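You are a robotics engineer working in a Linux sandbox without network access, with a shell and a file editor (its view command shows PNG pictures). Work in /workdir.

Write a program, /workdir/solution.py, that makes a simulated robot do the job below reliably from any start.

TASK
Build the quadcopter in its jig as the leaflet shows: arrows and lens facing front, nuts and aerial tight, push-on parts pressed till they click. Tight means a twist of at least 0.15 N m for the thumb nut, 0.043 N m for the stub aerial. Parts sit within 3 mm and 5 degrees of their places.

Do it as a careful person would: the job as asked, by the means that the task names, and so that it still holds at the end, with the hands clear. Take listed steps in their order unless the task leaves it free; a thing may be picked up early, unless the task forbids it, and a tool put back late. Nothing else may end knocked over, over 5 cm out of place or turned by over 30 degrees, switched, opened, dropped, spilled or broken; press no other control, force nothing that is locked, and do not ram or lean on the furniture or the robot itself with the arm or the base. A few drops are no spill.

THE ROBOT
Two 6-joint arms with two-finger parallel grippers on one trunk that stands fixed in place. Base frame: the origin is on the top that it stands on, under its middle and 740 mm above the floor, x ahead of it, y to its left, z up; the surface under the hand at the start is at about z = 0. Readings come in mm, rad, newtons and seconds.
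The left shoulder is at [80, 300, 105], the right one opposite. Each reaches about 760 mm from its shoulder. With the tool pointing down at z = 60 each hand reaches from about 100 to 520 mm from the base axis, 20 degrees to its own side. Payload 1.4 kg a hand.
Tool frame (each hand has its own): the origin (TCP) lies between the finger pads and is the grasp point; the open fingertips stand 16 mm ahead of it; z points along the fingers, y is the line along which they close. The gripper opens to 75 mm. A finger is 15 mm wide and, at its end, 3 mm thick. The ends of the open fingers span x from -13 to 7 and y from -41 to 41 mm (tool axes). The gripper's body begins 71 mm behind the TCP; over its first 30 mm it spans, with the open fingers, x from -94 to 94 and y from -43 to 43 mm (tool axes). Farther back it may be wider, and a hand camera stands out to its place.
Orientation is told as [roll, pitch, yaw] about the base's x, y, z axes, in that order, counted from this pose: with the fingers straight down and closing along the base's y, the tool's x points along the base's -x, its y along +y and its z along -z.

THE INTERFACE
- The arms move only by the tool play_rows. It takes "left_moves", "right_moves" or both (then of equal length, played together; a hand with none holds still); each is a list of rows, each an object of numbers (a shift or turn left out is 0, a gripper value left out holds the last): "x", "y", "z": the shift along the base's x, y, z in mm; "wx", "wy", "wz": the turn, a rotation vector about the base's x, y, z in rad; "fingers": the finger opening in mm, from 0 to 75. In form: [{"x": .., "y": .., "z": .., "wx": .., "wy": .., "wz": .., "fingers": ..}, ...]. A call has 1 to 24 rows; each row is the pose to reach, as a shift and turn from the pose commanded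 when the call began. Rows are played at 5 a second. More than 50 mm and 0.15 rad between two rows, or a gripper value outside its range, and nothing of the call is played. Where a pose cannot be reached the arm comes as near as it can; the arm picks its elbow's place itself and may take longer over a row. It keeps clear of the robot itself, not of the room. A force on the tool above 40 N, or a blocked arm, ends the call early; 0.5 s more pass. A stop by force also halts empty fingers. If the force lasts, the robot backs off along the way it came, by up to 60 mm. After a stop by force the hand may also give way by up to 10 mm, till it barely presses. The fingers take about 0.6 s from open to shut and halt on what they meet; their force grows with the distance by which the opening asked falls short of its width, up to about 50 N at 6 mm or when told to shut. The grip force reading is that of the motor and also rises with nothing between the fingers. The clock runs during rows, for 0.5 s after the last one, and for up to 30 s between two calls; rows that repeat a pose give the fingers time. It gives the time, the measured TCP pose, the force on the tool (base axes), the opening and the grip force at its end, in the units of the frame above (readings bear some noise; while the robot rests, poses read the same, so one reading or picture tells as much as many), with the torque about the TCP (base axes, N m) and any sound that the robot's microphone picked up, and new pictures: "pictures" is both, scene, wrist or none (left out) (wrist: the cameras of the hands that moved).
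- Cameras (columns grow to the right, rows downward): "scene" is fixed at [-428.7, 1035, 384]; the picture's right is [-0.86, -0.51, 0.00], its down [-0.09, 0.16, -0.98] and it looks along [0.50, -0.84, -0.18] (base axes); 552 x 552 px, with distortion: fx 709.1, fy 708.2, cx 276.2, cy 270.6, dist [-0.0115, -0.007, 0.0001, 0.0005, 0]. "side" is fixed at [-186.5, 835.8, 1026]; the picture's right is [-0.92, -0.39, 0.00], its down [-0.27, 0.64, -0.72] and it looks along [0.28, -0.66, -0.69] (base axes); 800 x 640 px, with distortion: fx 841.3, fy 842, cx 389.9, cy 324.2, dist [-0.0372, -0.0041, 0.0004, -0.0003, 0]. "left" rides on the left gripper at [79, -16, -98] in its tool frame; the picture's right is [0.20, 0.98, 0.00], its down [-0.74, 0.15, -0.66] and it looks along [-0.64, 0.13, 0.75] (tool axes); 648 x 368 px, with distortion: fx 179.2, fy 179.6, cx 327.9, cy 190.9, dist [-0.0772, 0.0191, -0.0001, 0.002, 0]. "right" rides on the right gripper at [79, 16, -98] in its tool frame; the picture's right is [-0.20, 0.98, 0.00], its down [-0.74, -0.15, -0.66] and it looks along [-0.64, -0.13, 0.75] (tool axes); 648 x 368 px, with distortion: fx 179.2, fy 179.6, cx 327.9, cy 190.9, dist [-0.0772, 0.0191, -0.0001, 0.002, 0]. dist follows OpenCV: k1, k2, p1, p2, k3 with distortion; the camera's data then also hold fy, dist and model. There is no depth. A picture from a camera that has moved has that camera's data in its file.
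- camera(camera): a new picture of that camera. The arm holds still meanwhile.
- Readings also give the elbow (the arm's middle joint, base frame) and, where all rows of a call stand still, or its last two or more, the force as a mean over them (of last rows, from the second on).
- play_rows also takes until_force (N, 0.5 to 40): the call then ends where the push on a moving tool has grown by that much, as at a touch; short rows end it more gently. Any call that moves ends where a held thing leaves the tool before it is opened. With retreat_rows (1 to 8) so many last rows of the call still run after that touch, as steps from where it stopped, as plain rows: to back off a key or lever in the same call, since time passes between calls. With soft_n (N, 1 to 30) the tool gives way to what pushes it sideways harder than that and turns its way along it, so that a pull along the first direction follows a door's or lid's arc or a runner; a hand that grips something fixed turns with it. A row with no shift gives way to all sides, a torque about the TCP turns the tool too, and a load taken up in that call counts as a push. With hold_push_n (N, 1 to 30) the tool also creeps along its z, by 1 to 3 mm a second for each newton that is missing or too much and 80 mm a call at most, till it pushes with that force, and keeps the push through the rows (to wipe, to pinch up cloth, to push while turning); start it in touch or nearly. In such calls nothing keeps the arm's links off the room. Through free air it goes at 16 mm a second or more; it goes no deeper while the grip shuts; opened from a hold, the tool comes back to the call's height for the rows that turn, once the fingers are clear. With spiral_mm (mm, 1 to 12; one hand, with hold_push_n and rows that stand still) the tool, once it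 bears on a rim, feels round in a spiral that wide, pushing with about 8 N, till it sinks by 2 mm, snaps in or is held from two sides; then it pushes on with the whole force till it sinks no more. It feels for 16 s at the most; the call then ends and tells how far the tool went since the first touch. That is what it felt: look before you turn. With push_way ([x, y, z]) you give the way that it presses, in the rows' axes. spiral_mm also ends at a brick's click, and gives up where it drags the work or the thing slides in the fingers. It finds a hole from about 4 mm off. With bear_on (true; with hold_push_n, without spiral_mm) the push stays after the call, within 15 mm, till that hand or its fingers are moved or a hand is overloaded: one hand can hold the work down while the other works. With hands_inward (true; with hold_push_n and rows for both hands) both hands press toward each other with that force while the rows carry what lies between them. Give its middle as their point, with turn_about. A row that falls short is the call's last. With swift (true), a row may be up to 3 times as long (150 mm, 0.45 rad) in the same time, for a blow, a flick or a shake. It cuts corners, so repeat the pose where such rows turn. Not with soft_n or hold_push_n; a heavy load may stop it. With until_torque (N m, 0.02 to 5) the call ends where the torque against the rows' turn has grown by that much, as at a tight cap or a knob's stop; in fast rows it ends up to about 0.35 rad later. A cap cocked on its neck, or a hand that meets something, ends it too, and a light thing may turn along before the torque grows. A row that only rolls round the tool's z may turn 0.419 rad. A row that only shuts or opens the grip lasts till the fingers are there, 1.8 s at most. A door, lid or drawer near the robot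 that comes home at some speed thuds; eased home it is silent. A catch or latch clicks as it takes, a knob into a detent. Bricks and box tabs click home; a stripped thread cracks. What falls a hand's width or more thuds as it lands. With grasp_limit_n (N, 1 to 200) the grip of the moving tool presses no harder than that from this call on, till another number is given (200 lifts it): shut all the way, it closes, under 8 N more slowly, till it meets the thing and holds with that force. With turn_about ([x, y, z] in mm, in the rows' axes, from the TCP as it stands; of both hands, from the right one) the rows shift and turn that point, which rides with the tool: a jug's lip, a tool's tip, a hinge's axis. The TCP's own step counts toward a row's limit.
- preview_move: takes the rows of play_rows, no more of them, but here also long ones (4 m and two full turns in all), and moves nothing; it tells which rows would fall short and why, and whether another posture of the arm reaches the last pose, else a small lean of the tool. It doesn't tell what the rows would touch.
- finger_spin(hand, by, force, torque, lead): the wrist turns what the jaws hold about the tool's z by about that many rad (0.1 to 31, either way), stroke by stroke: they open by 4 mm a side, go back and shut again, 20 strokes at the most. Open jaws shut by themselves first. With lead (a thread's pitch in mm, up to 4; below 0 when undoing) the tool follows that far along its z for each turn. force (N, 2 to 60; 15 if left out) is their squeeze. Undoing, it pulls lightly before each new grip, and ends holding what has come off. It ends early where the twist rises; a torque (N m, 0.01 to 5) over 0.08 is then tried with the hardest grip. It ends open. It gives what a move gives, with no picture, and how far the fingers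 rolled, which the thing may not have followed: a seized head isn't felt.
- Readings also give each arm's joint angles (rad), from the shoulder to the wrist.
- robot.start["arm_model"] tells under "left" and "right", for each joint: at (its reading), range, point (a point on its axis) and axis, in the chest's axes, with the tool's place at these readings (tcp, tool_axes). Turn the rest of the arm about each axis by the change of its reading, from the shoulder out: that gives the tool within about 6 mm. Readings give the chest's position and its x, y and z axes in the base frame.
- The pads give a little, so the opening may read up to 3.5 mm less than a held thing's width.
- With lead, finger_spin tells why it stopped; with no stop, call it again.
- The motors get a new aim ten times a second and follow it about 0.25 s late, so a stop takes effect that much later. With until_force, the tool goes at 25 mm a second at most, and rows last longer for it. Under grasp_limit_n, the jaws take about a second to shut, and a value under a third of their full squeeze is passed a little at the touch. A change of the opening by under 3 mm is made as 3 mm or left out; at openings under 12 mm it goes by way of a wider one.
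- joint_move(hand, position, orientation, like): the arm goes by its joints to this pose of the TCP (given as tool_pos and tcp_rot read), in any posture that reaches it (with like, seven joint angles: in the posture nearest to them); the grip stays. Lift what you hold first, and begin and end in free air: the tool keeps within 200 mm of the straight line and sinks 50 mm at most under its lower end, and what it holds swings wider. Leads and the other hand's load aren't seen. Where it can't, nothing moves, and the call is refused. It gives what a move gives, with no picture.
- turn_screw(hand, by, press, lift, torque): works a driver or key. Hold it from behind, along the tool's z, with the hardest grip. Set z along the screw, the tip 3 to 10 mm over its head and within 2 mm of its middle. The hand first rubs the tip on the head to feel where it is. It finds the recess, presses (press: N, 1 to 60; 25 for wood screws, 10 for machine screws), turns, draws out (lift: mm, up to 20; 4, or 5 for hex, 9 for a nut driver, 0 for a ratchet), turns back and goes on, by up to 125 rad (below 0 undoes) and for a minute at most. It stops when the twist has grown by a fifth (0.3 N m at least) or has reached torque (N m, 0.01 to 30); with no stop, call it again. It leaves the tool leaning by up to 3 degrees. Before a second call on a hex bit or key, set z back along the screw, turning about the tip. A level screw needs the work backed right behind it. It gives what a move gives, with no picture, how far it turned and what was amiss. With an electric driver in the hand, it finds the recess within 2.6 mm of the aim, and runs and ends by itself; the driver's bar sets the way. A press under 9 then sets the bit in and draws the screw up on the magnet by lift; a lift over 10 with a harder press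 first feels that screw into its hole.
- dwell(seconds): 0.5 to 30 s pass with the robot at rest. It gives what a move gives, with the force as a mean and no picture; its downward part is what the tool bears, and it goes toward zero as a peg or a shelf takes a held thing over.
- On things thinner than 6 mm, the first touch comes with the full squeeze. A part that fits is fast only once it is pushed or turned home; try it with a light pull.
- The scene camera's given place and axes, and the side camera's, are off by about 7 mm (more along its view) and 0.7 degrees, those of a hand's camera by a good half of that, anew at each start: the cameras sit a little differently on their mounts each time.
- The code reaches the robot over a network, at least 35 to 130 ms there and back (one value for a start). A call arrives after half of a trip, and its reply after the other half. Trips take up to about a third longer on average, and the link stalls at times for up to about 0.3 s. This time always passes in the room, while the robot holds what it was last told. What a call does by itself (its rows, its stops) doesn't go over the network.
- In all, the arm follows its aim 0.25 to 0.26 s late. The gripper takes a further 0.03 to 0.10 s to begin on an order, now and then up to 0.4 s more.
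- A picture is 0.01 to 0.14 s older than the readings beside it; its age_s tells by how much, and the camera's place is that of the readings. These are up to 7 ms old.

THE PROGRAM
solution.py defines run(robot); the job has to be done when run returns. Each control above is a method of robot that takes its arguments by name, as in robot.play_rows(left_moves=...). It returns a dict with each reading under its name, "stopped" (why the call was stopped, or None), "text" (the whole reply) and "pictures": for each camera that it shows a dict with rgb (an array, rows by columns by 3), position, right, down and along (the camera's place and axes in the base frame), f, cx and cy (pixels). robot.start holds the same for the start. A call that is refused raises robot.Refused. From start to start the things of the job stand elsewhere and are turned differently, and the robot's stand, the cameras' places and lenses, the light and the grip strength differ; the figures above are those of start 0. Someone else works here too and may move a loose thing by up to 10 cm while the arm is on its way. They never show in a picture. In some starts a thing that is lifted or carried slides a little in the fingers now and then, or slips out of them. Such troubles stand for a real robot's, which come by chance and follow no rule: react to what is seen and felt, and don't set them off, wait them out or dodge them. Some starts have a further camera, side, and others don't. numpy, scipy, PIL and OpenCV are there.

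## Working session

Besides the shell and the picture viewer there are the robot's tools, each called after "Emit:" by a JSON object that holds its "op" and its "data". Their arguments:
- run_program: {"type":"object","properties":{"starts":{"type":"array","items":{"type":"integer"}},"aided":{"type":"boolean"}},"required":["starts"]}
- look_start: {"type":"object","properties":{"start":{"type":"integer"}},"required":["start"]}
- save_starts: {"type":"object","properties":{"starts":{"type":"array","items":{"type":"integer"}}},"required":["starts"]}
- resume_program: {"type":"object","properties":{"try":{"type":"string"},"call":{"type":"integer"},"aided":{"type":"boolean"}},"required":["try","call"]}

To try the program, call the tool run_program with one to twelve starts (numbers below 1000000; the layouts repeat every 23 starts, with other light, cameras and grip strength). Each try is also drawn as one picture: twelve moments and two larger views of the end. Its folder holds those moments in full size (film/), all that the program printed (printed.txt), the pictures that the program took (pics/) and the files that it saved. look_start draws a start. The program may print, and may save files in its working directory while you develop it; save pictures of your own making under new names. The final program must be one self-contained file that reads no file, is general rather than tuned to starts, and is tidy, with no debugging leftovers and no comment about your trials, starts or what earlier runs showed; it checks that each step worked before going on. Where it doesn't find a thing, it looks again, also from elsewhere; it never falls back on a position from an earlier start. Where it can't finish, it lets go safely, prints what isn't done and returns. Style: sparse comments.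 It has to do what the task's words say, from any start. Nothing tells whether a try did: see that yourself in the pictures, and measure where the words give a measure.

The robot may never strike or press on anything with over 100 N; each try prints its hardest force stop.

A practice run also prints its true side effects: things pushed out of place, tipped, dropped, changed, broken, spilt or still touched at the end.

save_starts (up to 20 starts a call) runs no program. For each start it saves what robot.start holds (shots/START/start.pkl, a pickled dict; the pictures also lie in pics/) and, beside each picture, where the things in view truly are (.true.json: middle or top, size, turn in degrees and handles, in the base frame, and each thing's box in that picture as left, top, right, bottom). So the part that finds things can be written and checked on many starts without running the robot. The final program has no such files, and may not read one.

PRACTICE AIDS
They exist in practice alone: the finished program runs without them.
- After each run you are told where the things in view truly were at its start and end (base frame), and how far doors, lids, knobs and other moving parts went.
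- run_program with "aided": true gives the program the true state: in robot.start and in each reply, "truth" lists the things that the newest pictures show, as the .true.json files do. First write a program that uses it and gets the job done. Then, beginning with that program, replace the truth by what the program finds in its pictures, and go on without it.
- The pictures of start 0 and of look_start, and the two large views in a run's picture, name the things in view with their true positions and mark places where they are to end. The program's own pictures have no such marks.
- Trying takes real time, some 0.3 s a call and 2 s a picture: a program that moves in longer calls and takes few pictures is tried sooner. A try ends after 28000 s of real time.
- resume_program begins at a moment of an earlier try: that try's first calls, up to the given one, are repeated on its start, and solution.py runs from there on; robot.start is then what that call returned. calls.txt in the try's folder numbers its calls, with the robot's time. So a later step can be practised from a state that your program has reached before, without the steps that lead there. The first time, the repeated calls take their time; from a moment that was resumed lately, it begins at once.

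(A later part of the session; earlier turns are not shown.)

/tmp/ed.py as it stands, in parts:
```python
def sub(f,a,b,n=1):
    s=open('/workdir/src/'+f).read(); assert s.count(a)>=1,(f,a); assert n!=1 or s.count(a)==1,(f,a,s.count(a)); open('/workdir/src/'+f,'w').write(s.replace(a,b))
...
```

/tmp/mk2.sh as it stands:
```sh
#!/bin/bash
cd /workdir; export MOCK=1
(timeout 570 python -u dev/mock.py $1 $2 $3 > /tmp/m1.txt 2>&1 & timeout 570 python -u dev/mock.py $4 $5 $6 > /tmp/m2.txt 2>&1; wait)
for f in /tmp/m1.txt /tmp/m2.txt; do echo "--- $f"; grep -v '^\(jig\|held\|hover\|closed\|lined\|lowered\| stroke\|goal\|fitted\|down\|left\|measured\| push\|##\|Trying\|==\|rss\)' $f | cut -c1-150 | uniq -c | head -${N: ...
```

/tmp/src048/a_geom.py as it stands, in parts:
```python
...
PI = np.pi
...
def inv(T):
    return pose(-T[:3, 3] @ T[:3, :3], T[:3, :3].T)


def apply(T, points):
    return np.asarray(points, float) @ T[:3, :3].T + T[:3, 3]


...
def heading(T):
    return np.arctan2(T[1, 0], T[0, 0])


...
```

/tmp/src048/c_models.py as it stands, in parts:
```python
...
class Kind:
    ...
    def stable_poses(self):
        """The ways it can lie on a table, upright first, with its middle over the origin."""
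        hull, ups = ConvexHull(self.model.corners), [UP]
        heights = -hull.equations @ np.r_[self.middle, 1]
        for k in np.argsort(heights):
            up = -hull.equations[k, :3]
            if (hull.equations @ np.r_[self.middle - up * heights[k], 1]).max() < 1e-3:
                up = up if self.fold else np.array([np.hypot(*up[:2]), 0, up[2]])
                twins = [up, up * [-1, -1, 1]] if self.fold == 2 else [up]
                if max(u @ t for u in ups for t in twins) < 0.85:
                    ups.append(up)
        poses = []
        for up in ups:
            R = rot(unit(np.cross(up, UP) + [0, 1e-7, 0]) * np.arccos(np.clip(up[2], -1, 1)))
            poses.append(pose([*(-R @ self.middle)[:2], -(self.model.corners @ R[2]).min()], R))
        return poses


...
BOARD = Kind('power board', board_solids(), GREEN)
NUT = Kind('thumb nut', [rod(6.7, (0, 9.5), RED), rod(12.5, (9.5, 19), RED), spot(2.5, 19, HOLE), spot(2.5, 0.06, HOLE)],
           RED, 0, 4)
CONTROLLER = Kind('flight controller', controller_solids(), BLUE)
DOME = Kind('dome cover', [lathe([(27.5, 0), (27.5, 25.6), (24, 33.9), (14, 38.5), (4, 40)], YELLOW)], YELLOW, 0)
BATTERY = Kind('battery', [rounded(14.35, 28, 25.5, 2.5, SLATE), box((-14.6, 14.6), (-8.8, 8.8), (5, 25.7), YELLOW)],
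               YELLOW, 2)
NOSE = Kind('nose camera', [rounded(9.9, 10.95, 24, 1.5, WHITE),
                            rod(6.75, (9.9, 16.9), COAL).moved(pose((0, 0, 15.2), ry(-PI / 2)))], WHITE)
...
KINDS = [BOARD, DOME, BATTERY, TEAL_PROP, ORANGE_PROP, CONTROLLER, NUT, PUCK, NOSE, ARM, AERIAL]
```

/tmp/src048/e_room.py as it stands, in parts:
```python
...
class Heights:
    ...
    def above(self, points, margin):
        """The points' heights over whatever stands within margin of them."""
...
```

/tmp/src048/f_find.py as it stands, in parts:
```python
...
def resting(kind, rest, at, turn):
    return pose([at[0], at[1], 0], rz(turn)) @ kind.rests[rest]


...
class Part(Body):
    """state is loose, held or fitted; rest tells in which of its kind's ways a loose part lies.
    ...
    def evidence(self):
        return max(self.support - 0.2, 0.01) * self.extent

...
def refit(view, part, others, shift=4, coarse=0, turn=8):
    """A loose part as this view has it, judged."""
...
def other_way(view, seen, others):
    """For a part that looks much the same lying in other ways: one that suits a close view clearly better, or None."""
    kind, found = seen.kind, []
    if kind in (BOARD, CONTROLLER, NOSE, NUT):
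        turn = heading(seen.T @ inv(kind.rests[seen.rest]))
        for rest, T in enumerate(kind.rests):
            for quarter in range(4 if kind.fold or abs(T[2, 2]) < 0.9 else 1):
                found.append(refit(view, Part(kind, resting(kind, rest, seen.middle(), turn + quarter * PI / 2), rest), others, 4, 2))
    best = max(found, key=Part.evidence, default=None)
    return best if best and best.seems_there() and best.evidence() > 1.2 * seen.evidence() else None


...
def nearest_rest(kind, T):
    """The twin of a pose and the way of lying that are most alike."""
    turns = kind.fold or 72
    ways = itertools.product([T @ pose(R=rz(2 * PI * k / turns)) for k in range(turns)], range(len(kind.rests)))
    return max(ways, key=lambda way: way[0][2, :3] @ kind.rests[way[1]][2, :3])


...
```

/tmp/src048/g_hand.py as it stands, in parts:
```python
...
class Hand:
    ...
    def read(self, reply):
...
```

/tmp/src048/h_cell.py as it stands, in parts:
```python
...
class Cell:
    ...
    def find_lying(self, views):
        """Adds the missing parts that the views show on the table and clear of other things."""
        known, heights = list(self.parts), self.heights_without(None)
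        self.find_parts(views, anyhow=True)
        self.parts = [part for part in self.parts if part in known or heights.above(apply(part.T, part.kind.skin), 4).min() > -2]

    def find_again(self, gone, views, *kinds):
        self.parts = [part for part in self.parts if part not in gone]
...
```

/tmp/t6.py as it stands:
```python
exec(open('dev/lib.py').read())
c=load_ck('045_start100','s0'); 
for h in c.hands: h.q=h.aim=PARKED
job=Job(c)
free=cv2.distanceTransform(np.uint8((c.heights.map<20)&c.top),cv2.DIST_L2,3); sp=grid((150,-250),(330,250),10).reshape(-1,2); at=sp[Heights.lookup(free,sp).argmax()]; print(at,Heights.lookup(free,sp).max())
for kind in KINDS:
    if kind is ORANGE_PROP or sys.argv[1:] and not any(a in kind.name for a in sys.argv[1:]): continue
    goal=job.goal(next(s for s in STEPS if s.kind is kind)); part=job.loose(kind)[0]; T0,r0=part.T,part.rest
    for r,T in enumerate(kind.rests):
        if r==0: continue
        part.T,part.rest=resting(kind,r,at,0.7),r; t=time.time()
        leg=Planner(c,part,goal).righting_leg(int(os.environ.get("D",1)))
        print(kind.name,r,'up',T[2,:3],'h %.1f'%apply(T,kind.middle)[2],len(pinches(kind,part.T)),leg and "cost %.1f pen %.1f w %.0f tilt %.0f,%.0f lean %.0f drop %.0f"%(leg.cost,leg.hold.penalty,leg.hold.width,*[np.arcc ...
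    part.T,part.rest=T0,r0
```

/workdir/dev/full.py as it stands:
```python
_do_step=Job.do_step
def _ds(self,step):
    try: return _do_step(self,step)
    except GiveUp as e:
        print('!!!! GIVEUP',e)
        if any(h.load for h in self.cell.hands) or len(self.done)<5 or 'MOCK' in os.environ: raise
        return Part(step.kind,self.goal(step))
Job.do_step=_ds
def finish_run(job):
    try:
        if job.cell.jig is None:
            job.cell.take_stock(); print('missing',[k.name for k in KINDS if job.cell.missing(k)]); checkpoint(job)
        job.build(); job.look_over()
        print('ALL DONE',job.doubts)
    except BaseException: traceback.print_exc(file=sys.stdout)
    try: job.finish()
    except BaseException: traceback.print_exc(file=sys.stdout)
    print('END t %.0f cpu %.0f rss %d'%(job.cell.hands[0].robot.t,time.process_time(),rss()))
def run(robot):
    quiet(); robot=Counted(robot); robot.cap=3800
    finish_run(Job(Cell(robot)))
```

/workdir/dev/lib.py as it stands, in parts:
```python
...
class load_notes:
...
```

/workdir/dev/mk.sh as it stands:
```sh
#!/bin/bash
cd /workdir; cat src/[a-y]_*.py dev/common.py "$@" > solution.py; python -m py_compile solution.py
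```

```bash
cd /workdir; for s in 1 4 7 12 15 21; do echo "--- $s"; grep '^\(DROP\|found\|RESULT\|leg\|Trying\|setup\|While\)' runs/048_start$s/log.txt | sed 's/\.0\b//g; s/  */ /g; s/perched False//; s/found //; s/ last False//; s/ t [0-9]*$//' | awk '/^DROP/{printf "\n%s | ",$0; next}{printf "%s | ",$0}' | cut -c1-900; echo; done
```

```text
--- 1

DROP motor arm on jig [441. 39. 93.] | [482. 23. 7.] rest 0 perched True tilt 1 truth [([497, 43, 14], -85, 0)] | leg right cost 7 pen 0.2 to rest 0 | [157. 48. 7.] rest 0  tilt 0 truth [([165, 30, 14], 61, 0)] | RESULT usual after 1 | 
DROP thumb nut on table [210. -57. 108.] | [188. -81. 12.] rest 2  tilt 59 truth [([208, -82, 12], -113, 90)] | leg right cost 1.3 pen 0.5 to rest None | [ 206. -131. 14.] rest 2 perched True tilt 94 truth [([223, -132, 12], 136, 90)] | leg right cost 3.2 pen 0.7 to rest None | [ 372. -208. 12.] rest 0  tilt 0 truth [([386, -210, 10], -158, 0)] | leg right cost 5.8 pen 0 to rest 0 last True | RESULT upright after 2 [([187, -14, 10], -97, 0)] | 
DROP power board on jig [293. 13. 90.] | [227. 26. 9.] rest 0 perched True tilt 4 truth [([244, 26, 15], 136, 4)] | leg left cost 4.7 pen 0 to rest 0 | [218. 205. 3.] rest 0  tilt 0 truth [([234, 204, 10], -89, 0)] | leg left cost 0.4 pen 0 to rest 0 last True | RESULT upright after 1 [([234, 203, 10], 0, 0)] | 
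DROP power board on table [272. 283. 92.] | [275. 287. 3.] rest 0  tilt 0 truth [([291, 286, 10], -87, 0)] | leg left cost 0.4 pen 0 to rest 0 last True | RESULT upright after 0 [([234, 203, 10], 0, 0)] | 
DROP battery on table [186. 188. 64.] | [187. 195. 18.] rest 0 perched True tilt 1 truth [([204, 195, 16], -72, 0)] | leg left cost 5.1 pen 0 to rest 0 | [303. 313. 13.] rest 0  tilt 0 truth [([318, 312, 13], -90, 0)] | RESULT usual after 1 | 
DROP thumb nut on table [434. 273. 41.] | [456. 285. 12.] rest 2  tilt 59 truth [([466, 282, 12], -63, 90)] | leg left cost 1.8 pen 0.6 to rest None | [380. 279. 12.] rest 2  tilt 59 truth [([394, 282, 12], -136, 90)] | leg left cost 1.3 pen 0.7 to rest None | Trying again the thumb nut lies in another way than it seemed | [380. 282. 12.] rest 2  tilt 59 truth [([394, 282, 12], -136, 90)] | leg left cost 1.1 pen 0.5 to rest None | [377. 283. 11.] rest 2 perched True tilt 118 truth [([390, 283, 12], 90, 90)] | leg left cost 15.5 pen 0.8 to rest None | [ 220. -120. 12.] rest 0  tilt 0 truth [([236, -116, 10], 112, 0)] | leg left cost 2.7 pen 0 to rest 0 last True | RESULT upright after 4 [([127, 97, 10], 6, 0)] | 
DROP orange propeller on jig [440. 47. 94.] | [434. 51. 36.] rest 2 perched True tilt 157 truth [] | RESULT no grasp | 
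DROP motor arm on table [213. 2. 60.] | [210. 5. 13.] rest 0 perched True tilt 3 truth [([209, 7, 17], -2, 4)] | leg left cost 4.8 pen 0.2 to rest 0 | [159. 84. 7.] rest 0  tilt 0 truth [([177, 65, 14], 91, 0)] | RESULT usual after 1 | 
DROP battery on table [209. 180. 70.] | [195. 137. 23.] rest 0 perched True tilt 22 truth [([212, 137, 23], -168, 22)] | leg left cost 5.4 pen 0 to rest 0 | 

--- 4

DROP motor arm on jig [459. -16. 98.] | [508. -56. 11.] rest 1  tilt 93 truth [([517, -75, 10], 104, 93)] | leg right cost 39.4 pen 2.7 to rest None | [202. 61. 11.] rest 1  tilt 93 truth [([220, 73, 10], -173, 93)] | leg left cost 3.3 pen 1.6 to rest None | Trying again the motor arm has slipped out | [185. 42. 7.] rest 0  tilt 0 truth [([201, 59, 14], -148, 0)] | RESULT usual after 2 | 
DROP thumb nut on table [211. -43. 100.] | [171. -59. 12.] rest 0  tilt 0 truth [([171, -54, 10], 40, 180)] | leg left cost 2.6 pen 0 to rest 0 last True | Trying again the thumb nut lies in another way than it seemed | [171. -60. 7.] rest 1  tilt 180 truth [([171, -54, 10], 40, 180)] | leg right cost 30.1 pen 0.1 to rest None | Trying again something has been moved | [170. -58. 7.] rest 1  tilt 180 truth [([171, -54, 10], 40, 180)] | leg right cost 30.1 pen 0.1 to rest None | [ 325. -205. 12.] rest 2  tilt 59 truth [([325, -201, 10], 50, 61)] | leg right cost 1.1 pen 0.5 to rest None | [170. -0. 12.] rest 0  tilt 0 truth [([170, 3, 10], 72, 0)] | leg left cost 2.6 pen 0 to rest 0 last True | RESULT upright after 4 [([218, 66, 10], 86, 0)] | 
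DROP thumb nut on table [304. 231. 77.] | [295. 191. 12.] rest 0  tilt 0 truth [([294, 196, 10], -31, 180)] | leg left cost 2.6 pen 0 to rest 0 last True | Trying again the thumb nut lies in another way than it seemed | [296. 190. 7.] rest 1  tilt 180 truth [([294, 196, 10], -31, 180)] | leg right cost 31.1 pen 0.9 to rest None | [ 325. -188. 12.] rest 2  tilt 59 truth [([326, -182, 12], -170, 90)] | leg right cost 1.4 pen 0.7 to rest None | [165. 0. 12.] rest 2 perched True tilt 95 truth [([166, 6, 12], -44, 90)] | leg left cost 2.9 pen 0.6 to rest None | [166. -5. 12.] rest 1 perched True tilt 165 truth [([164, 2, 12], -132, 90)] | leg left cost 23.7 pen 0.4 to rest None | [161. -5. 14.] rest 2 perched True tilt 92 truth [([162, -2, 12], -142, 90)] | leg left cost 2.8 pen 0.4 to rest None | [337. 223. 12.] rest 0  tilt 0 truth [([335, 228, 10], -69, 0)] | leg left cost 2.6 pen 0 to res
DROP battery on table [213. 2. 58.] | [204. -23. 13.] rest 0  tilt 0 truth [([203, -17, 15], 158, 90)] | RESULT usual after 0 | setup fault the motor arm has slipped out | 
DROP thumb nut on table [161. -58. 95.] | [142. -97. 7.] rest 1  tilt 180 truth [([143, -91, 10], -92, 180)] | leg left cost 30.3 pen 0.1 to rest None | [215. 132. 12.] rest 2  tilt 59 truth [([213, 139, 10], -50, 61)] | leg right cost 1.2 pen 0.5 to rest None | [180. -97. 12.] rest 0  tilt 0 truth [([181, -91, 10], -24, 0)] | leg left cost 2.6 pen 0 to rest 0 last True | RESULT upright after 2 [([228, 137, 10], -24, 0)] | 
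DROP orange propeller on table [160. -50. 61.] | [107. -74. 7.] rest 0  tilt 0 truth [] | RESULT usual after 0 | 
DROP teal propeller on table [309. 166. 68.] | [291. 171. 7.] rest 1  tilt 98 truth [([286, 177, 7], 90, 99)] | leg right cost 9.7 pen 3 to rest None | [ 350. -267. 7.] rest 0  tilt 0 truth [([351, -259, 9], -125, 0)] | RESULT usual after 1 | 

--- 7

DROP thumb nut on table [ 243. -190. 66.] | [ 248. -183. 12.] rest 2  tilt 59 truth [([247, -186, 12], 157, 90)] | leg left cost 1.2 pen 0.5 to rest None | [206. 123. 12.] rest 2  tilt 59 truth [([210, 121, 12], -133, 90)] | leg left cost 1.3 pen 0.6 to rest None | [128. -93. 12.] rest 2  tilt 59 truth [([130, -90, 12], 114, 90)] | leg right cost 1.2 pen 0.5 to rest None | [132. -77. 12.] rest 2  tilt 59 truth [([134, -77, 12], -16, 90)] | leg right cost 1.1 pen 0.5 to rest None | [122. -77. 12.] rest 1 perched True tilt 168 truth [([127, -79, 12], -134, 90)] | leg left cost 24.2 pen 1 to rest None | Trying again something has been moved | [122. -77. 12.] rest 1 perched True tilt 168 truth [([127, -79, 12], -134, 90)] | leg left cost 21.3 pen 0.2 to rest None | [326. 164. 12.] rest 2 perched True tilt 102 truth [([328, 162, 12], 91, 90)] | leg left cost 5.5 pen 0.7 to rest None | [132. -
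DROP nose camera on table [246. 238. 78.] | [302. 352. 11.] rest 3  tilt 90 truth [([308, 349, 14], -2, 90)] | leg left cost 3.6 pen 0.4 to rest None | [130. -85. 12.] rest 0  tilt 0 truth [([134, -84, 12], 135, 0)] | leg left cost 0.4 pen 0 to rest 0 last True | RESULT upright after 1 [([304, 271, 12], -30, 0)] | 
DROP dome cover on table [195. 104. 78.] | [204. 100. 13.] rest 1 perched True tilt 180 truth [([207, 99, 25], 99, 0)] | leg right cost 27.8 pen 0.3 to rest None | Trying again something has been moved | [204. 101. 13.] rest 1 perched True tilt 180 truth [([207, 99, 25], 99, 0)] | leg left cost 27.7 pen 0.3 to rest None | [361. 262. 20.] rest 1  tilt 180 truth [([365, 261, 20], -177, 180)] | leg left cost 26.1 pen 0.5 to rest None | [359. 153. 20.] rest 1  tilt 180 truth [([360, 151, 20], -28, 180)] | leg left cost 25.2 pen 0.4 to rest None | [362. 158. 20.] rest 1  tilt 180 truth [([363, 155, 20], 159, 180)] | leg left cost 23.5 pen 0.4 to rest None | [363. 166. 20.] rest 1  tilt 180 truth [([364, 163, 20], 13, 180)] | leg left cost 22.5 pen 0.4 to rest None | [360. 161. 20.] rest 1  tilt 180 truth [([362, 159, 20], -161, 180)] | leg left cost 21.8 pen 0.4 to rest None | [362. 164. 20.]

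--- 12

DROP motor arm on table [271. 216. 69.] | [267. 192. 13.] rest 1 perched True tilt 93 truth [([262, 185, 12], -5, 93)] | leg right cost 2.7 pen 1.4 to rest None | [121. -94. 7.] rest 0  tilt 0 truth [([150, -84, 14], -141, 0)] | RESULT usual after 1 | 
DROP dome cover on table [ 205. -180. 68.] | [ 213. -177. 20.] rest 0  tilt 0 truth [([225, -178, 20], -65, 0)] | RESULT usual after 0 | 
DROP thumb nut on table [181. 131. 43.] | [173. 141. 12.] rest 2  tilt 59 truth [([188, 139, 10], 27, 61)] | leg left cost 1.3 pen 0.6 to rest None | [360. 262. 12.] rest 0  tilt 0 truth [([375, 261, 10], 159, 0)] | leg left cost 2.6 pen 0 to rest 0 last True | Trying again something has been moved | [361. 262. 12.] rest 0  tilt 0 truth [([375, 261, 10], 159, 0)] | leg left cost 2.6 pen 0 to rest 0 last True | RESULT upright after 2 [([291, 167, 10], 127, 0)] | 
DROP power board on table [346. 219. 89.] | [344. 221. 8.] rest 0 perched True tilt 5 truth [([358, 220, 14], 142, 5)] | leg left cost 5 pen 0 to rest 0 | [145. 95. 3.] rest 0  tilt 0 truth [([159, 96, 10], -30, 0)] | leg left cost 0.8 pen 0 to rest 0 last True | RESULT upright after 1 [([159, 96, 10], -30, 0)] | 
DROP thumb nut on table [194. 265. 90.] | [199. 311. 7.] rest 1  tilt 180 truth [([213, 308, 10], -164, 180)] | leg left cost 31 pen 0.9 to rest None | [ 217. -108. 12.] rest 0  tilt 0 truth [([231, -108, 10], 109, 180)] | leg right cost 3.4 pen 0 to rest 0 last True | Trying again the thumb nut lies in another way than it seemed | [ 219. -107. 7.] rest 1  tilt 180 truth [([231, -108, 10], 109, 180)] | leg right cost 29.5 pen 0.9 to rest None | [240. 31. 13.] rest 1 perched True tilt 120 truth [([249, 30, 12], -88, 90)] | leg right cost 18.8 pen 0.3 to rest None | [236. 35. 12.] rest 2 perched True tilt 90 truth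 [([248, 34, 12], -90, 90)] | leg left cost 8.5 pen 0.7 to rest None | [217. -75. 12.] rest 0  tilt 0 truth [([229, -73, 10], 113, 0)] | leg left cost 2.6 pen 0 to rest 0 last True | RESULT upright after 5 [([290, 168, 10], -21, 0)] | 
DROP nose camera on jig [298. 12. 78.] | [244. -27. 12.] rest 0  tilt 0 truth [([259, -28, 12], -99, 180)] | leg right cost 1.5 pen 0 to rest 0 last True | Trying again the nose camera lies in another way than it seemed | [245. -27. 12.] rest 4  tilt 180 truth [([259, -28, 12], -99, 180)] | leg right cost 28.7 pen 0.4 to rest None | [215. 35. 14.] rest 5  tilt 47 truth [([230, 35, 13], 89, 51)] | leg left cost 0.6 pen 0.2 to rest None | [361. 264. 12.] rest 0  tilt 0 truth [([376, 262, 12], 89, 0)] | leg left cost 4.6 pen 0 to rest 0 | RESULT upright after 3 [([363, 271, 12], 0, 0)] | 
DROP motor arm on table [241. 233. 70.] | [260. 245. 8.] rest 0 perched True tilt 1 truth [([284, 260, 14], -121, 0)] | leg left cost 4.6 pen 0 to rest 0 | [170. 179. 7.] rest 0  tilt 0 truth [([200, 170, 14], 150, 0)] | RESULT usual after 1 | 
DROP battery on jig [341. 34. 84.] | [337. 19. 49.] rest 0 perched True tilt 8 truth [([350, 16, 48], -9, 10)] | leg left cost 6 pen 0 to rest 0 | 

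--- 15

DROP thumb nut on table [331. 213. 52.] | [345. 204. 11.] rest 2 perched True tilt 61 truth [([355, 203, 10], 89, 61)] | leg left cost 16.1 pen 3 to rest 2 | [229. 10. 12.] rest 0  tilt 0 truth [([245, 5, 12], 51, 90)] | leg left cost 2.6 pen 0 to rest 0 last True | Trying again the fingers have shut on 19 mm, which is not the thumb nut | [229. 10. 12.] rest 0  tilt 0 truth [([245, 12, 12], 26, 90)] | leg left cost 2.6 pen 0 to rest 0 last True | Trying again the thumb nut lies in another way than it seemed | [234. 10. 12.] rest 2  tilt 59 truth [([245, 12, 12], 26, 90)] | leg left cost 1.2 pen 0.5 to rest None | [213. 108. 12.] rest 2 perched True tilt 91 truth [([227, 106, 12], -135, 90)] | leg left cost 3.2 pen 0.6 to rest None | [294. 209. 12.] rest 0  tilt 0 truth [([305, 208, 10], -160, 0)] | leg left cost 2.6 pen 0 to rest 0 last True | RESULT upright after 5 [([302, 202, 10], -15
DROP orange propeller on table [192. -89. 32.] | [194. -92. 7.] rest 0  tilt 0 truth [] | RESULT usual after 0 | 
DROP motor arm on jig [325. 93. 92.] | [312. 102. 16.] rest 0 perched True tilt 1 truth [([320, 119, 22], -76, 0)] | leg left cost 4.7 pen 0 to rest 0 | [207. 121. 7.] rest 0  tilt 0 truth [([201, 111, 14], 29, 0)] | RESULT usual after 1 | 
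DROP battery on table [294. 170. 70.] | [290. 179. 18.] rest 2 perched True tilt 121 truth [([301, 180, 15], 26, 90)] | leg left cost 9.6 pen 0.5 to rest None | [239. 82. 13.] rest 0  tilt 0 truth [([250, 82, 13], -45, 0)] | RESULT usual after 1 | 
DROP dome cover on table [ 449. -225. 87.] | [ 450. -225. 20.] rest 0  tilt 0 truth [([459, -226, 20], 100, 0)] | RESULT usual after 0 | 
DROP dome cover on table [ 329. -187. 121.] | [ 370. -256. 20.] rest 0  tilt 0 truth [([374, -250, 20], 17, 180)] | RESULT usual after 0 | 
DROP orange propeller on jig [300. 22. 72.] | [307. 22. 42.] rest 0 perched True tilt 39 truth [] | leg left cost 6 pen 0.4 to rest 0 | Trying again something has been moved | [307. 22. 42.] rest 0 perched True tilt 39 truth [] | leg left cost 6 pen 0.4 to rest 0 | Trying again the fingers have shut on 0 mm, which is not the orange propeller | [308. 21. 42.] rest 0 perched True tilt 39 truth [] | leg left cost 6 pen 0.4 to rest 0 | Trying again the fingers have shut on 0 mm, which is not the orange propeller | [308. 23. 42.] rest 0 perched True tilt 39 truth [] | leg left cost 6 pen 0.4 to rest 0 | Trying again the fingers have shut on 0 mm, which is not the orange propeller | [308. 22. 42.] rest 0 perched True tilt 39 truth [] | leg left cost 6.1 pen 0.4 to rest 0 | Trying again the fingers have shut on 0 mm, which is not the orange propeller | [308. 19. 42.] rest 0 perched True tilt 39
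DROP power board on table [ 420. -160. 63.] | [ 419. -158. 5.] rest 0 perched True tilt 2 truth [([429, -160, 11], -70, 2)] | leg right cost 5.1 pen 0 to rest 0 | [182. -49. 3.] rest 0  tilt 0 truth [([192, -50, 11], 90, 2)] | leg left cost 0.8 pen 0 to rest 0 last True | Trying again the power board lies in another way than it seemed | [180. -52. 3.] rest 0  tilt 0 truth [([192, -50, 11], 90, 2)] | leg left cost 1 pen 0 to rest 0 last True | RESULT upright after 2 [([373, 333, 10], -60, 0)] | 
DROP thumb nut on jig [331. 62. 86.] | [357. 155. 7.] rest 1  tilt 180 truth [([369, 154, 10], 126, 180)] | leg left cost 31.2 pen 0.1 to rest None | [216. -25. 12.] rest 2  tilt 59 truth [([226, -27, 10], -95, 61)] | leg left cost 1.2 pen 0.5 to rest None | [327. 206. 12.] rest 0  tilt 0 truth [([338, 204, 10], 114, 0)] | leg left cost 2.6 pen 0 to rest 0 last True | 

--- 21

DROP battery on jig [439. 77. 98.] | [392. 164. 13.] rest 1 perched True tilt 180 truth [([384, 163, 13], -78, 180)] | leg left cost 27.9 pen 0.5 to rest None | [210. 113. 28.] rest 3  tilt 90 truth [([203, 114, 28], 45, 90)] | leg right cost 1.3 pen 0.3 to rest None | [ 145. -108. 13.] rest 0  tilt 0 truth [([138, -109, 13], 135, 0)] | RESULT usual after 2 | 
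DROP motor arm on table [393. 211. 76.] | [419. 208. 7.] rest 0  tilt 0 truth [([406, 188, 14], 76, 0)] | RESULT usual after 0 | 
DROP motor arm on table [151. 121. 38.] | [146. 114. 7.] rest 0  tilt 0 truth [([122, 108, 14], 22, 0)] | RESULT usual after 0 | 
DROP flight controller on table [191. 235. 37.] | [191. 240. 4.] rest 0  tilt 0 truth [([183, 237, 5], 46, 0)] | leg left cost 0.9 pen 0 to rest 0 last True | RESULT upright after 0 [([317, 192, 5], -60, 0)] | 
DROP orange propeller on jig [325. 93. 59.] | [365. 141. 7.] rest 1  tilt 98 truth [] | leg left cost 27.6 pen 0.7 to rest None | [231. 181. 7.] rest 1  tilt 98 truth [] | leg left cost 8.1 pen 2.9 to rest None | [166. -0. 7.] rest 0  tilt 0 truth [] | RESULT usual after 2 | 
DROP power board on table [ 296. -128. 66.] | [ 300. -132. 3.] rest 0  tilt 0 truth [([292, -133, 10], -115, 0)] | leg right cost 5.1 pen 0 to rest 0 | Trying again the power board lies in another way than it seemed | [ 300. -131. 3.] rest 0  tilt 0 truth [([292, -133, 10], -115, 0)] | leg right cost 1.1 pen 0 to rest 0 last True | RESULT upright after 1 [([210, 46, 10], -30, 0)] | 
DROP battery on table [ 298. -161. 77.] | [ 309. -193. 15.] rest 2  tilt 90 truth [([302, -193, 15], 171, 90)] | leg right cost 1.5 pen 0.5 to rest None | [132. -71. 13.] rest 0  tilt 0 truth [([125, -74, 13], 45, 0)] | RESULT usual after 1 | 
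DROP motor arm on table [399. 282. 71.] | [381. 277. 13.] rest 1 perched True tilt 97 truth [([366, 293, 10], -88, 93)] | RESULT no grasp | setup fault the thumb nut is not where it was | 
DROP motor arm on table [177. 255. 80.] | [178. 255. 7.] rest 0  tilt 0 truth [([188, 262, 14], -153, 0)] | RESULT usual after 0 | 
DROP power board on jig [383. 85. 107.] | [417. 127. 19.] rest 0 perched True tilt 22 truth [([410, 127, 25], -23, 22)] | leg left cost 5.4 pen 0 to rest 0 | [217. 72. 3.] rest 0  tilt 0 truth [([209, 73, 10], -150, 0)] | leg left cost 0.8 pen 0 to rest 0 last True | RESULT upright after 1 [([210, 73, 10], -150, 0)] | 
DROP battery on jig [405. 18. 100.] | [396. 11. 48.] rest 0 perched True tilt 6 truth [([388, 9, 46], -53, 6)] | leg left cost 6.8 pen 0 to rest 0 | [267. 169. 13.] rest 0  tilt 0 truth [([259, 169, 13], -60, 0)] | RESULT usual after 1 | 
DROP power board on table [201. 135. 63.] | [200. 133. 15.] rest 2  tilt 158 truth [([196, 136, 24], 47, 21)] | RESULT no grasp | 
DROP teal propeller on table [ 372. -152. 80.] | [ 373. -153. 7.] rest 0  tilt 0 truth [([366, -153, 9], -131, 0)] | RESULT usual after 0 | 
DROP dome cover on table [ 424. -232. 67.] | [ 420. -249. 20.] rest 0  tilt 0 truth [([411, -250, 20], -88, 0)] | RESULT usual after 0 | 
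DROP orange propeller on table [242. 62. 37.] | [239. 66. 7.] rest 0  tilt 0 truth [] | RESULT usual after 0 | 
DROP thumb nut on jig [314. 50. 75.] | [331. 61. 16.] rest 1 perched True tilt 179 truth [([323, 60, 18], 113, 180)] | leg left cost 33.9 pen 1.1 to rest None | 
```

```bash
cd /workdir && cat > /tmp/p.py <<'EOF'
exec(open('/tmp/ed.py').read())
sub('c_models.py','for t in twins) < 0.85:','for t in twins) < 0.87:')
EOF
cat > /tmp/t10.py <<'EOF'
exec(open('dev/lib.py').read())
for k in KINDS: print(k.name,k.usual,[np.round(T[2,:3],2).tolist() for T in k.rests])
EOF
python /tmp/t10.py > /tmp/a.txt; python /tmp/p.py; python /tmp/t10.py > /tmp/b.txt; diff /tmp/a.txt /tmp/b.txt
cat > /tmp/t9.py <<'EOF'
exec(open('dev/lib.py').read())
K={k.name:k for k in KINDS}
for folder in sorted(os.path.basename(f) for f in glob.glob('runs/047_*')+glob.glob('runs/045_*')+glob.glob('runs/048_*'))[int(sys.argv[1])::2]:
    N=load_notes(folder)
    for k,(tag,d,b) in enumerate(N.L):
        if tag=='hover' and (b[0][0] in ('dome cover','battery','power board') or b[0][0]=='thumb nut' and k%3==0 and '048' not in folder):
            kind=K[b[0][0]]; T=b[0][1]; r0=nearest_rest(kind,T)[1]; T=nearest_rest(kind,T)[0]
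            if abs(apply(T,kind.model.corners)[:,2].min())>1: continue
            v=N[k][1]; out=[]; turn=heading(T@inv(kind.rests[r0]))
            for r in range(len(kind.rests)):
              for t in range(4 if kind.fold or abs(kind.rests[r][2,2])<0.9 else 1):
                p=refit(v,Part(kind,resting(kind,r,apply(T,kind.middle),turn+t*PI/2),r),[],4,2)
                out.append((p.evidence(),p.support,p.match,r,t))
            out=np.array(out); own=(out[:,3]==r0)&(out[:,4]%(2 if kind is BATTERY else 4)==0); j=np.where(own,0,out[:,0]).argmax()
            print('%.2f'%(out[j,0]/out[own,0].max()),kind.name[:4]+str(r0),folder,k,out[own][0],'best other',out[j],flush=True)
EOF
(python /tmp/t9.py 0 > /tmp/o1.txt 2>&1 &  python /tmp/t9.py 1 > /tmp/o2.txt 2>&1; wait); cat /tmp/o1.txt /tmp/o2.txt | sort -k2,2 -k1,1nr | awk '{c[$2]++; if(c[$2]<=7)print}' | sed 's/  */ /g'
```

```text
7c7
< thumb nut [0] [[0.0, 0.0, 1.0], [-0.0, 0.0, -1.0], [0.85, 0.0, 0.52]]
---
> thumb nut [0] [[0.0, 0.0, 1.0], [-0.0, 0.0, -1.0], [0.85, 0.0, 0.52], [1.0, 0.0, 0.0]]
1.02 batt0 045_start109 105 [118.38 0.53 0.33 0. 0. ] best other [121.27 0.53 0.35 2. 2. ]
0.85 batt0 045_start114 106 [151.93 0.63 0.28 0. 0. ] best other [128.61 0.55 0.33 2. 2. ]
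0.76 batt0 045_start112 100 [138.39 0.72 0.52 0. 0. ] best other [104.68 0.74 0.5 1. 2. ]
0.73 batt0 045_start107 103 [233.78 0.84 0.67 0. 0. ] best other [169.74 0.78 0.52 2. 0. ]
0.72 batt0 045_start100 94 [215.36 0.83 0.55 0. 0. ] best other [155. 0.77 0.42 2. 0. ]
0.71 batt0 047_start123 95 [218.13 0.83 0.6 0. 0. ] best other [154.07 0.76 0.47 2. 0. ]
0.70 batt0 045_start93 100 [159.02 0.8 0.58 0. 0. ] best other [110.85 0.62 0.53 2. 2. ]
0.85 batt1 048_start21 2 [79.71 0.63 0.37 1. 0. ] best other [67.73 0.46 0.34 0. 2. ]
0.62 batt2 048_start21 43 [164.94 0.67 0.35 2. 0. ] best other [102.14 0.49 0.29 0. 2. ]
0.46 batt2 048_start15 34 [173.67 0.65 0.13 2. 0. ] best other [80.01 0.41 0.07 0. 2. ]
0.65 batt3 048_start21 7 [212.08 0.82 0.54 3. 0. ] best other [137.38 0.64 0.47 3. 1. ]
0.11 dome0 047_start124 128 [130.88 0.84 0.38 0. 0. ] best other [13.99 0.26 0.24 1. 0. ]
0.04 dome0 045_start103 93 [83.23 0.57 0.35 0. 0. ] best other [3.27 0.12 0.24 1. 0. ]
0.04 dome0 045_start111 86 [86.27 0.58 0.42 0. 0. ] best other [3.35 0.19 0.25 1. 0. ]
0.04 dome0 047_start117 82 [86.87 0.57 0.13 0. 0. ] best other [3.53 0.1 0.27 2. 2. ]
0.03 dome0 045_start100 87 [133.58 0.77 0.65 0. 0. ] best other [3.52 0.11 0.46 2. 2. ]
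0.03 dome0 045_start108 90 [120.35 0.69 0.68 0. 0. ] best other [3.66 0.08 0.47 2. 2. ]
0.03 dome0 045_start108 96 [105.04 0.66 0.47 0. 0. ] best other [3.33 0.13 0.36 2. 2. ]
0.10 dome1 048_start7 60 [32.17 0.3 0.64 1. 0. ] best other [3.36 0.13 0.48 2. 2. ]
0.10 dome1 048_start7 65 [26.32 0.28 0.57 1. 0. ] best other [2.74 0.08 0.38 2. 1. ]
0.10 dome1 048_start7 80 [31.64 0.3 0.58 1. 0. ] best other [3.04 0.15 0.43 2. 1. ]
0.10 dome1 048_start7 90 [30.44 0.3 0.59 1. 0. ] best other [3.07 0.14 0.43 2. 1. ]
0.08 dome1 048_start7 70 [33.74 0.31 0.59 1. 0. ] best other [2.75 0.08 0.39 2. 1. ]
0.08 dome1 048_start7 85 [37.89 0.32 0.58 1. 0. ] best other [2.9 0.15 0.43 2. 1. ]
0.07 dome1 048_start7 75 [37.16 0.32 0.58 1. 0. ] best other [2.75 0.08 0.39 2. 1. ]
18.34 powe0 048_start21 55 [11.04 0.12 0.37 0. 0. ] best other [202.51 0.66 0.5 2. 0. ]
1.94 powe0 048_start15 54 [229. 0.4 0.52 0. 0. ] best other [444.6 0.58 0.58 0. 3. ]
1.74 powe0 048_start15 59 [281.6 0.43 0.29 0. 0. ] best other [489.88 0.59 0.33 0. 3. ]
1.36 powe0 048_start21 36 [409.06 0.52 0.54 0. 0. ] best other [554.87 0.64 0.58 0. 2. ]
0.79 powe0 045_start107 48 [573.74 0.7 0.56 0. 0. ] best other [454.59 0.6 0.52 0. 2. ]
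0.79 powe0 045_start112 41 [642.17 0.72 0.47 0. 0. ] best other [507.18 0.6 0.44 0. 2. ]
0.78 powe0 045_start108 34 [551.96 0.61 0.24 0. 0. ] best other [432.46 0.52 0.21 0. 2. ]
1.12 thum0 047_start123 54 [ 1.64 0.01 -0.42 0. 0. ] best other [ 1.84 0.01 -0.43 3. 0. ]
0.92 thum0 045_start114 63 [42.52 0.46 0.03 0. 0. ] best other [38.98 0.46 0. 2. 0. ]
0.73 thum0 045_start103 54 [76.6 0.66 0.24 0. 0. ] best other [55.56 0.59 0.4 2. 0. ]
0.73 thum0 047_start120 54 [77.8 0.69 0.14 0. 0. ] best other [56.54 0.61 0.25 2. 2. ]
0.72 thum0 045_start114 81 [71.22 0.63 0.24 0. 0. ] best other [51. 0.53 0.19 2. 0. ]
0.71 thum0 045_start103 63 [74.57 0.65 0.24 0. 0. ] best other [53.3 0.57 0.41 2. 2. ]
0.70 thum0 045_start105 57 [70.19 0.62 0.14 0. 0. ] best other [48.8 0.53 0.25 2. 2. ]
```

```bash
cd /workdir && cat > /tmp/p.py <<'EOF'
exec(open('/tmp/ed.py').read())
sub('f_find.py','if kind in (BOARD, CONTROLLER, NOSE, NUT):','if kind in (BOARD, CONTROLLER, NOSE, NUT, DOME, BATTERY):')
sub('h_cell.py','''        self.parts = [part for part in self.parts if part in known or heights.above(apply(part.T, part.kind.skin), 4).min() > -2]
''','''        self.parts = [part for part in self.parts if part in known
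                      or heights.above(apply(part.T, part.kind.skin) * [1, 1, part.rest in part.kind.usual], 4).min() > -2]
''')
EOF
python /tmp/p.py; D=2 timeout 300 python /tmp/t6.py 'thumb nut' 2>&1 | tail -12; grep -h "something has been moved" -B3 runs/048_start{4,7,12,15}/log.txt | grep '^gone' | head -20
```

```text
[180 110] 108.94032
thumb nut 1 up [-0.  0. -1.] h 6.9 93 cost 30.0 pen 0.1 w 25 tilt 44,35 lean 101 drop -0 7s
thumb nut 2 up [0.85 0.   0.52] h 12.1 24 cost 1.1 pen 0.5 w 25 tilt 24,20 lean 15 drop 0 4s
thumb nut 3 up [1. 0. 0.] h 12.5 48 cost 3.8 pen 0.7 w 25 tilt 25,45 lean 21 drop 0 6s
gone #14 sup 0.00 ext 550 match -0.66 shown 1.00 motor arm
gone #23 sup 0.01 ext 444 match -0.65 shown 0.92 motor arm
gone #53 sup 0.01 ext 115 match -0.68 shown 1.00 thumb nut
gone #16 sup 0.01 ext 218 match -0.42 shown 1.00 battery
gone #46 sup 0.00 ext 113 match -0.59 shown 1.00 thumb nut
```

```bash
cd /workdir && rm -rf /tmp/src049 && cp -r src /tmp/src049 && /tmp/mk2.sh 5 3 0.1 17 4 0.05 | grep -v '^ *[0-9]* \( lean\|perch\)' ; dev/mk.sh dev/full.py
```

```text
--- /tmp/m1.txt
      1 missing []
      2    FAULT ('the fingers have shut on 38 mm, which is not the power board',) take:64 < do_step:63 < _ds:3 < build:138 < finish_run:13
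      1    FAULT ('the fingers have shut on 36 mm, which is not the power board',) take:64 < do_step:63 < _ds:3 < build:138 < finish_run:13
      1 MOCK moved power board
      1    FAULT ('the power board is not where it was',) take:59 < do_step:63 < _ds:3 < build:138 < finish_run:13
      1    FAULT ('the fingers have shut on 38 mm, which is not the power board',) take:64 < do_step:63 < _ds:3 < build:138 < finish_run:13
      2    FAULT ('the fingers have shut on 31 mm, which is not the power board',) take:64 < do_step:63 < _ds:3 < build:138 < finish_run:13
      1 askew [0.1 0.1 0.  0.1] [-0.1 -0.  -0.  -0. ] [-0.  0. -0. -0. -0.  0.]
      1 ALL DONE []
      1 END t 2124 cpu 241 rss 301
      1 unseated [] unclicked []
--- /tmp/m2.txt
      1 missing []
      1 askew [0.1 0.1 0.1 0.1] [-0.1 -0.   0.2  0.1] [-0.  0. -0. -0.  0. -0.]
      1 ALL DONE []
      1 END t 1728 cpu 212 rss 292
      1 unseated [] unclicked []
```

```bash
cd /workdir && grep -n -A42 '== power board' /tmp/m1.txt | cut -c1-190 | head -60; grep -n "def close\|def grab\|def fingers\|shut" dev/mock.py | head
```

```text
63:== power board [ 387. -321.] right last cost 0.5 pen 0.0 tilt 0/0 t 344.99999999999466
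64-hover #33 sup 0.88 ext 1184 match 0.87 shown 0.94 [-0.1 -0.4  0.  -0.  -0.  -0.1] gap 41.0 F [0 0 0]
65-   FAULT ('the fingers have shut on 38 mm, which is not the power board',) take:64 < do_step:63 < _ds:3 < build:138 < finish_run:13
66-Trying again: the fingers have shut on 38 mm, which is not the power board.
67:== power board [ 386. -321.] right last cost 2.1 pen 0.0 tilt 18/18 t 371.9999999999941
68-hover #34 sup 0.95 ext 1253 match 0.86 shown 0.98 [-0.   0.3 -0.  -0.   0.  -0. ] gap 41.0 F [0 0 0]
69-   FAULT ('the fingers have shut on 38 mm, which is not the power board',) take:64 < do_step:63 < _ds:3 < build:138 < finish_run:13
70-Trying again: the fingers have shut on 38 mm, which is not the power board.
71:== power board [ 387. -321.] right via cost 4.7 pen 0.0 tilt 0/0 t 389.39999999999395
72-hover #35 sup 0.89 ext 1229 match 0.86 shown 0.94 [-0.1  0.3  0.  -0.   0.  -0. ] gap 41.0 F [0 0 0]
73-   FAULT ('the fingers have shut on 36 mm, which is not the power board',) take:64 < do_step:63 < _ds:3 < build:138 < finish_run:13
74-Trying again: the fingers have shut on 36 mm, which is not the power board.
75:== power board [ 387. -321.] right via cost 4.7 pen 0.0 tilt 0/0 t 408.5999999999937
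76-MOCK moved power board
77-hover #36 sup 0.10 ext 1212 match 0.11 shown 0.94 [-3.4  4.7 -0.  -0.   0.  -0. ] gap 41.0 F [0 0 0]
78-   FAULT ('the power board is not where it was',) take:59 < do_step:63 < _ds:3 < build:138 < finish_run:13
79-Trying again: the power board is not where it was.
80:== power board [ 401. -268.] right via cost 4.9 pen 0.0 tilt 0/0 t 416.79999999999353
81-hover #37 sup 0.88 ext 1197 match 0.86 shown 0.93 [-0.1 -0.1  0.  -0.   0.  -0. ] gap 41.0 F [0 0 0]
82-   FAULT ('the fingers have shut on 38 mm, which is not the power board',) take:64 < do_step:63 < _ds:3 < build:138 < finish_run:13
83-Trying again: the fingers have shut on 38 mm, which is not the power board.
84:== power board [ 401. -268.] right via cost 5.0 pen 0.0 tilt 9/9 t 433.59999999999343
85-hover #38 sup 0.97 ext 1179 match 0.86 shown 0.90 [-0.1 -0.2  0.  -0.   0.   0.1] gap 41.0 F [0 0 0]
86-closed #39 sup 0.95 ext 1241 match 0.87 shown 0.85 [-0.   0.1  0.   0.   0.  -0.1] gap 25.8 F [0. 0. 0.] [ 0.2 -0.1  0.6  0.1 -0.1 -0.1]
87-held #40 sup 0.95 ext 1242 match 0.87 shown 0.85 [ 0. -0.  0. -0.  0. -0.] [1.39 1.27] slid 0.0
88-down [-0.6 -0.1  0.6 -0.1  0.3 -0. ] gap 25.8 F [0.  0.  2.4]
89-left #41 sup 0.96 ext 1207 match 0.85 shown 0.90 [-0.5 -0.1  0.   0.  -0.  -0. ]
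90:== power board [ 313. -312.] right last cost 0.4 pen 0.0 tilt 0/0 t 462.59999999999303
91-hover #42 sup 0.89 ext 1229 match 0.86 shown 0.94 [-0.   0.6  0.  -0.   0.  -0. ] gap 41.0 F [0 0 0]
92-   FAULT ('the fingers have shut on 31 mm, which is not the power board',) take:64 < do_step:63 < _ds:3 < build:138 < finish_run:13
93-Trying again: the fingers have shut on 31 mm, which is not the power board.
94:== power board [ 314. -312.] right last cost 2.1 pen 0.0 tilt 18/18 t 483.9999999999927
95-hover #43 sup 0.95 ext 1244 match 0.86 shown 0.98 [ 0.  -0.4  0.  -0.   0.  -0. ] gap 41.0 F [0 0 0]
96-   FAULT ('the fingers have shut on 31 mm, which is not the power board',) take:64 < do_step:63 < _ds:3 < build:138 < finish_run:13
97-Trying again: the fingers have shut on 31 mm, which is not the power board.
98:== power board [ 311. -312.] right last cost 2.8 pen 0.0 tilt 18/18 t 500.9999999999926
99-hover #44 sup 0.97 ext 1030 match 0.85 shown 0.88 [-0.2 -0.6  0.   0.  -0.  -0. ] gap 41.0 F [0 0 0]
100-closed #45 sup 0.97 ext 1095 match 0.88 shown 0.82 [-0.   0.   0.  -0.  -0.  -0.1] gap 25.8 F [0 0 0] [ 0.5  0.2  1.5  0.1 -0.3 -0.1]
101-goal [371.1 -79.1  35.3]
102-jig #46 sup 0.86 ext 1183 [ 0.1  0.2  0.  -0.  -0.1  0. ] [-0.1  0.1 -0.  -0.   0.  -0.1]
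103-held #47 sup 0.96 ext 1097 match 0.88 shown 0.82 [ 0.   0.   0.2  0.1  0.2 -0. ] [1.4  1.28] slid 0.0
104-jig #48 sup 0.84 ext 1208 [ 0.3  0.   0.1  0.  -0.1 -0. ] [-0.   0.  -0.  -0.   0.  -0.1]
105-held #49 sup 0.96 ext 1097 match 0.88 shown 0.82 [ 0.   0.1  0.2  0.1  0.2 -0. ] [1.4  1.28] slid 0.0
106-lined up [ 0.3 -0.3 19.2  0.2 -0.3  0.1] [0. 0. 0.]
107-lowered [-0.4  0.   8.2 -0.2  0.1  0. ] gap 25.8 F [0 0 0] 
108-lowered [-0.1 -0.5 -0.1  0.   0.2 -0.1] gap 25.8 F [0.  0.  2.6] 
109-fitted #50 sup 0.95 ext 1015 match 0.86 shown 0.85 [ 0.   0.   0.2  0.   0.4 -0.1]
110-## step 5 call 354 t 543 cpu 106 rss 281
111-== thumb nut [328. 220.] left last cost 5.9 pen 0.0 tilt 18/18 t 542.7999999999963
112-hover #51 sup 0.97 ext 168 match 0.85 shown 1.00 [ 0.2  0.1 -0.  -0.   0.  -0.6] gap 39.0 F [0 0 0]
113-closed #52 sup 0.97 ext 146 match 0.89 shown 0.99 [-0.1  0.   0.  -0.  -0.   0. ] gap 23.9 F [0. 0. 0.] [-0.1  0.2 -0.7 -0.1  0.2  0.1]
114-goal [404.9 -45.1  37.8]
115-jig #53 sup 0.87 ext 1168 [-0.1 -0.1  0.1  0.  -0.  -0. ] [-0. -0. -0.  0.  0. -0.]
116-held #54 sup 0.96 ext 146 match 0.90 shown 0.99 [-0.  0. -0. -0.  0. -0.] [1.41 1.29] slid 0.0
117-jig #55 sup 0.87 ext 1163 [-0.2 -0.1  0.1  0.  -0.  -0. ] [-0.1 -0.  -0.   0.   0.  -0. ]
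118-held #56 sup 0.97 ext 146 match 0.91 shown 0.99 [ 0.  0.  0. -0.  0. -0.] [1.42 1.3 ] slid 0.0
119-lined up [ 0.  -0.  15.1  0.1  0.1  0. ] [0. 0. 0.]
120-lowered [ 0.2 -0.2  9.2 -0.2 -0.2 -0. ] gap 23.9 F [0 0 0] 
121-lowered [-0.1  0.   5.   0.1  0.1  0. ] gap 23.9 F [0.  0.  2.9] 
122- stroke turned 0.80 gap 23.9 F [0.  0.  0.8] [0, 0, 0] 
```

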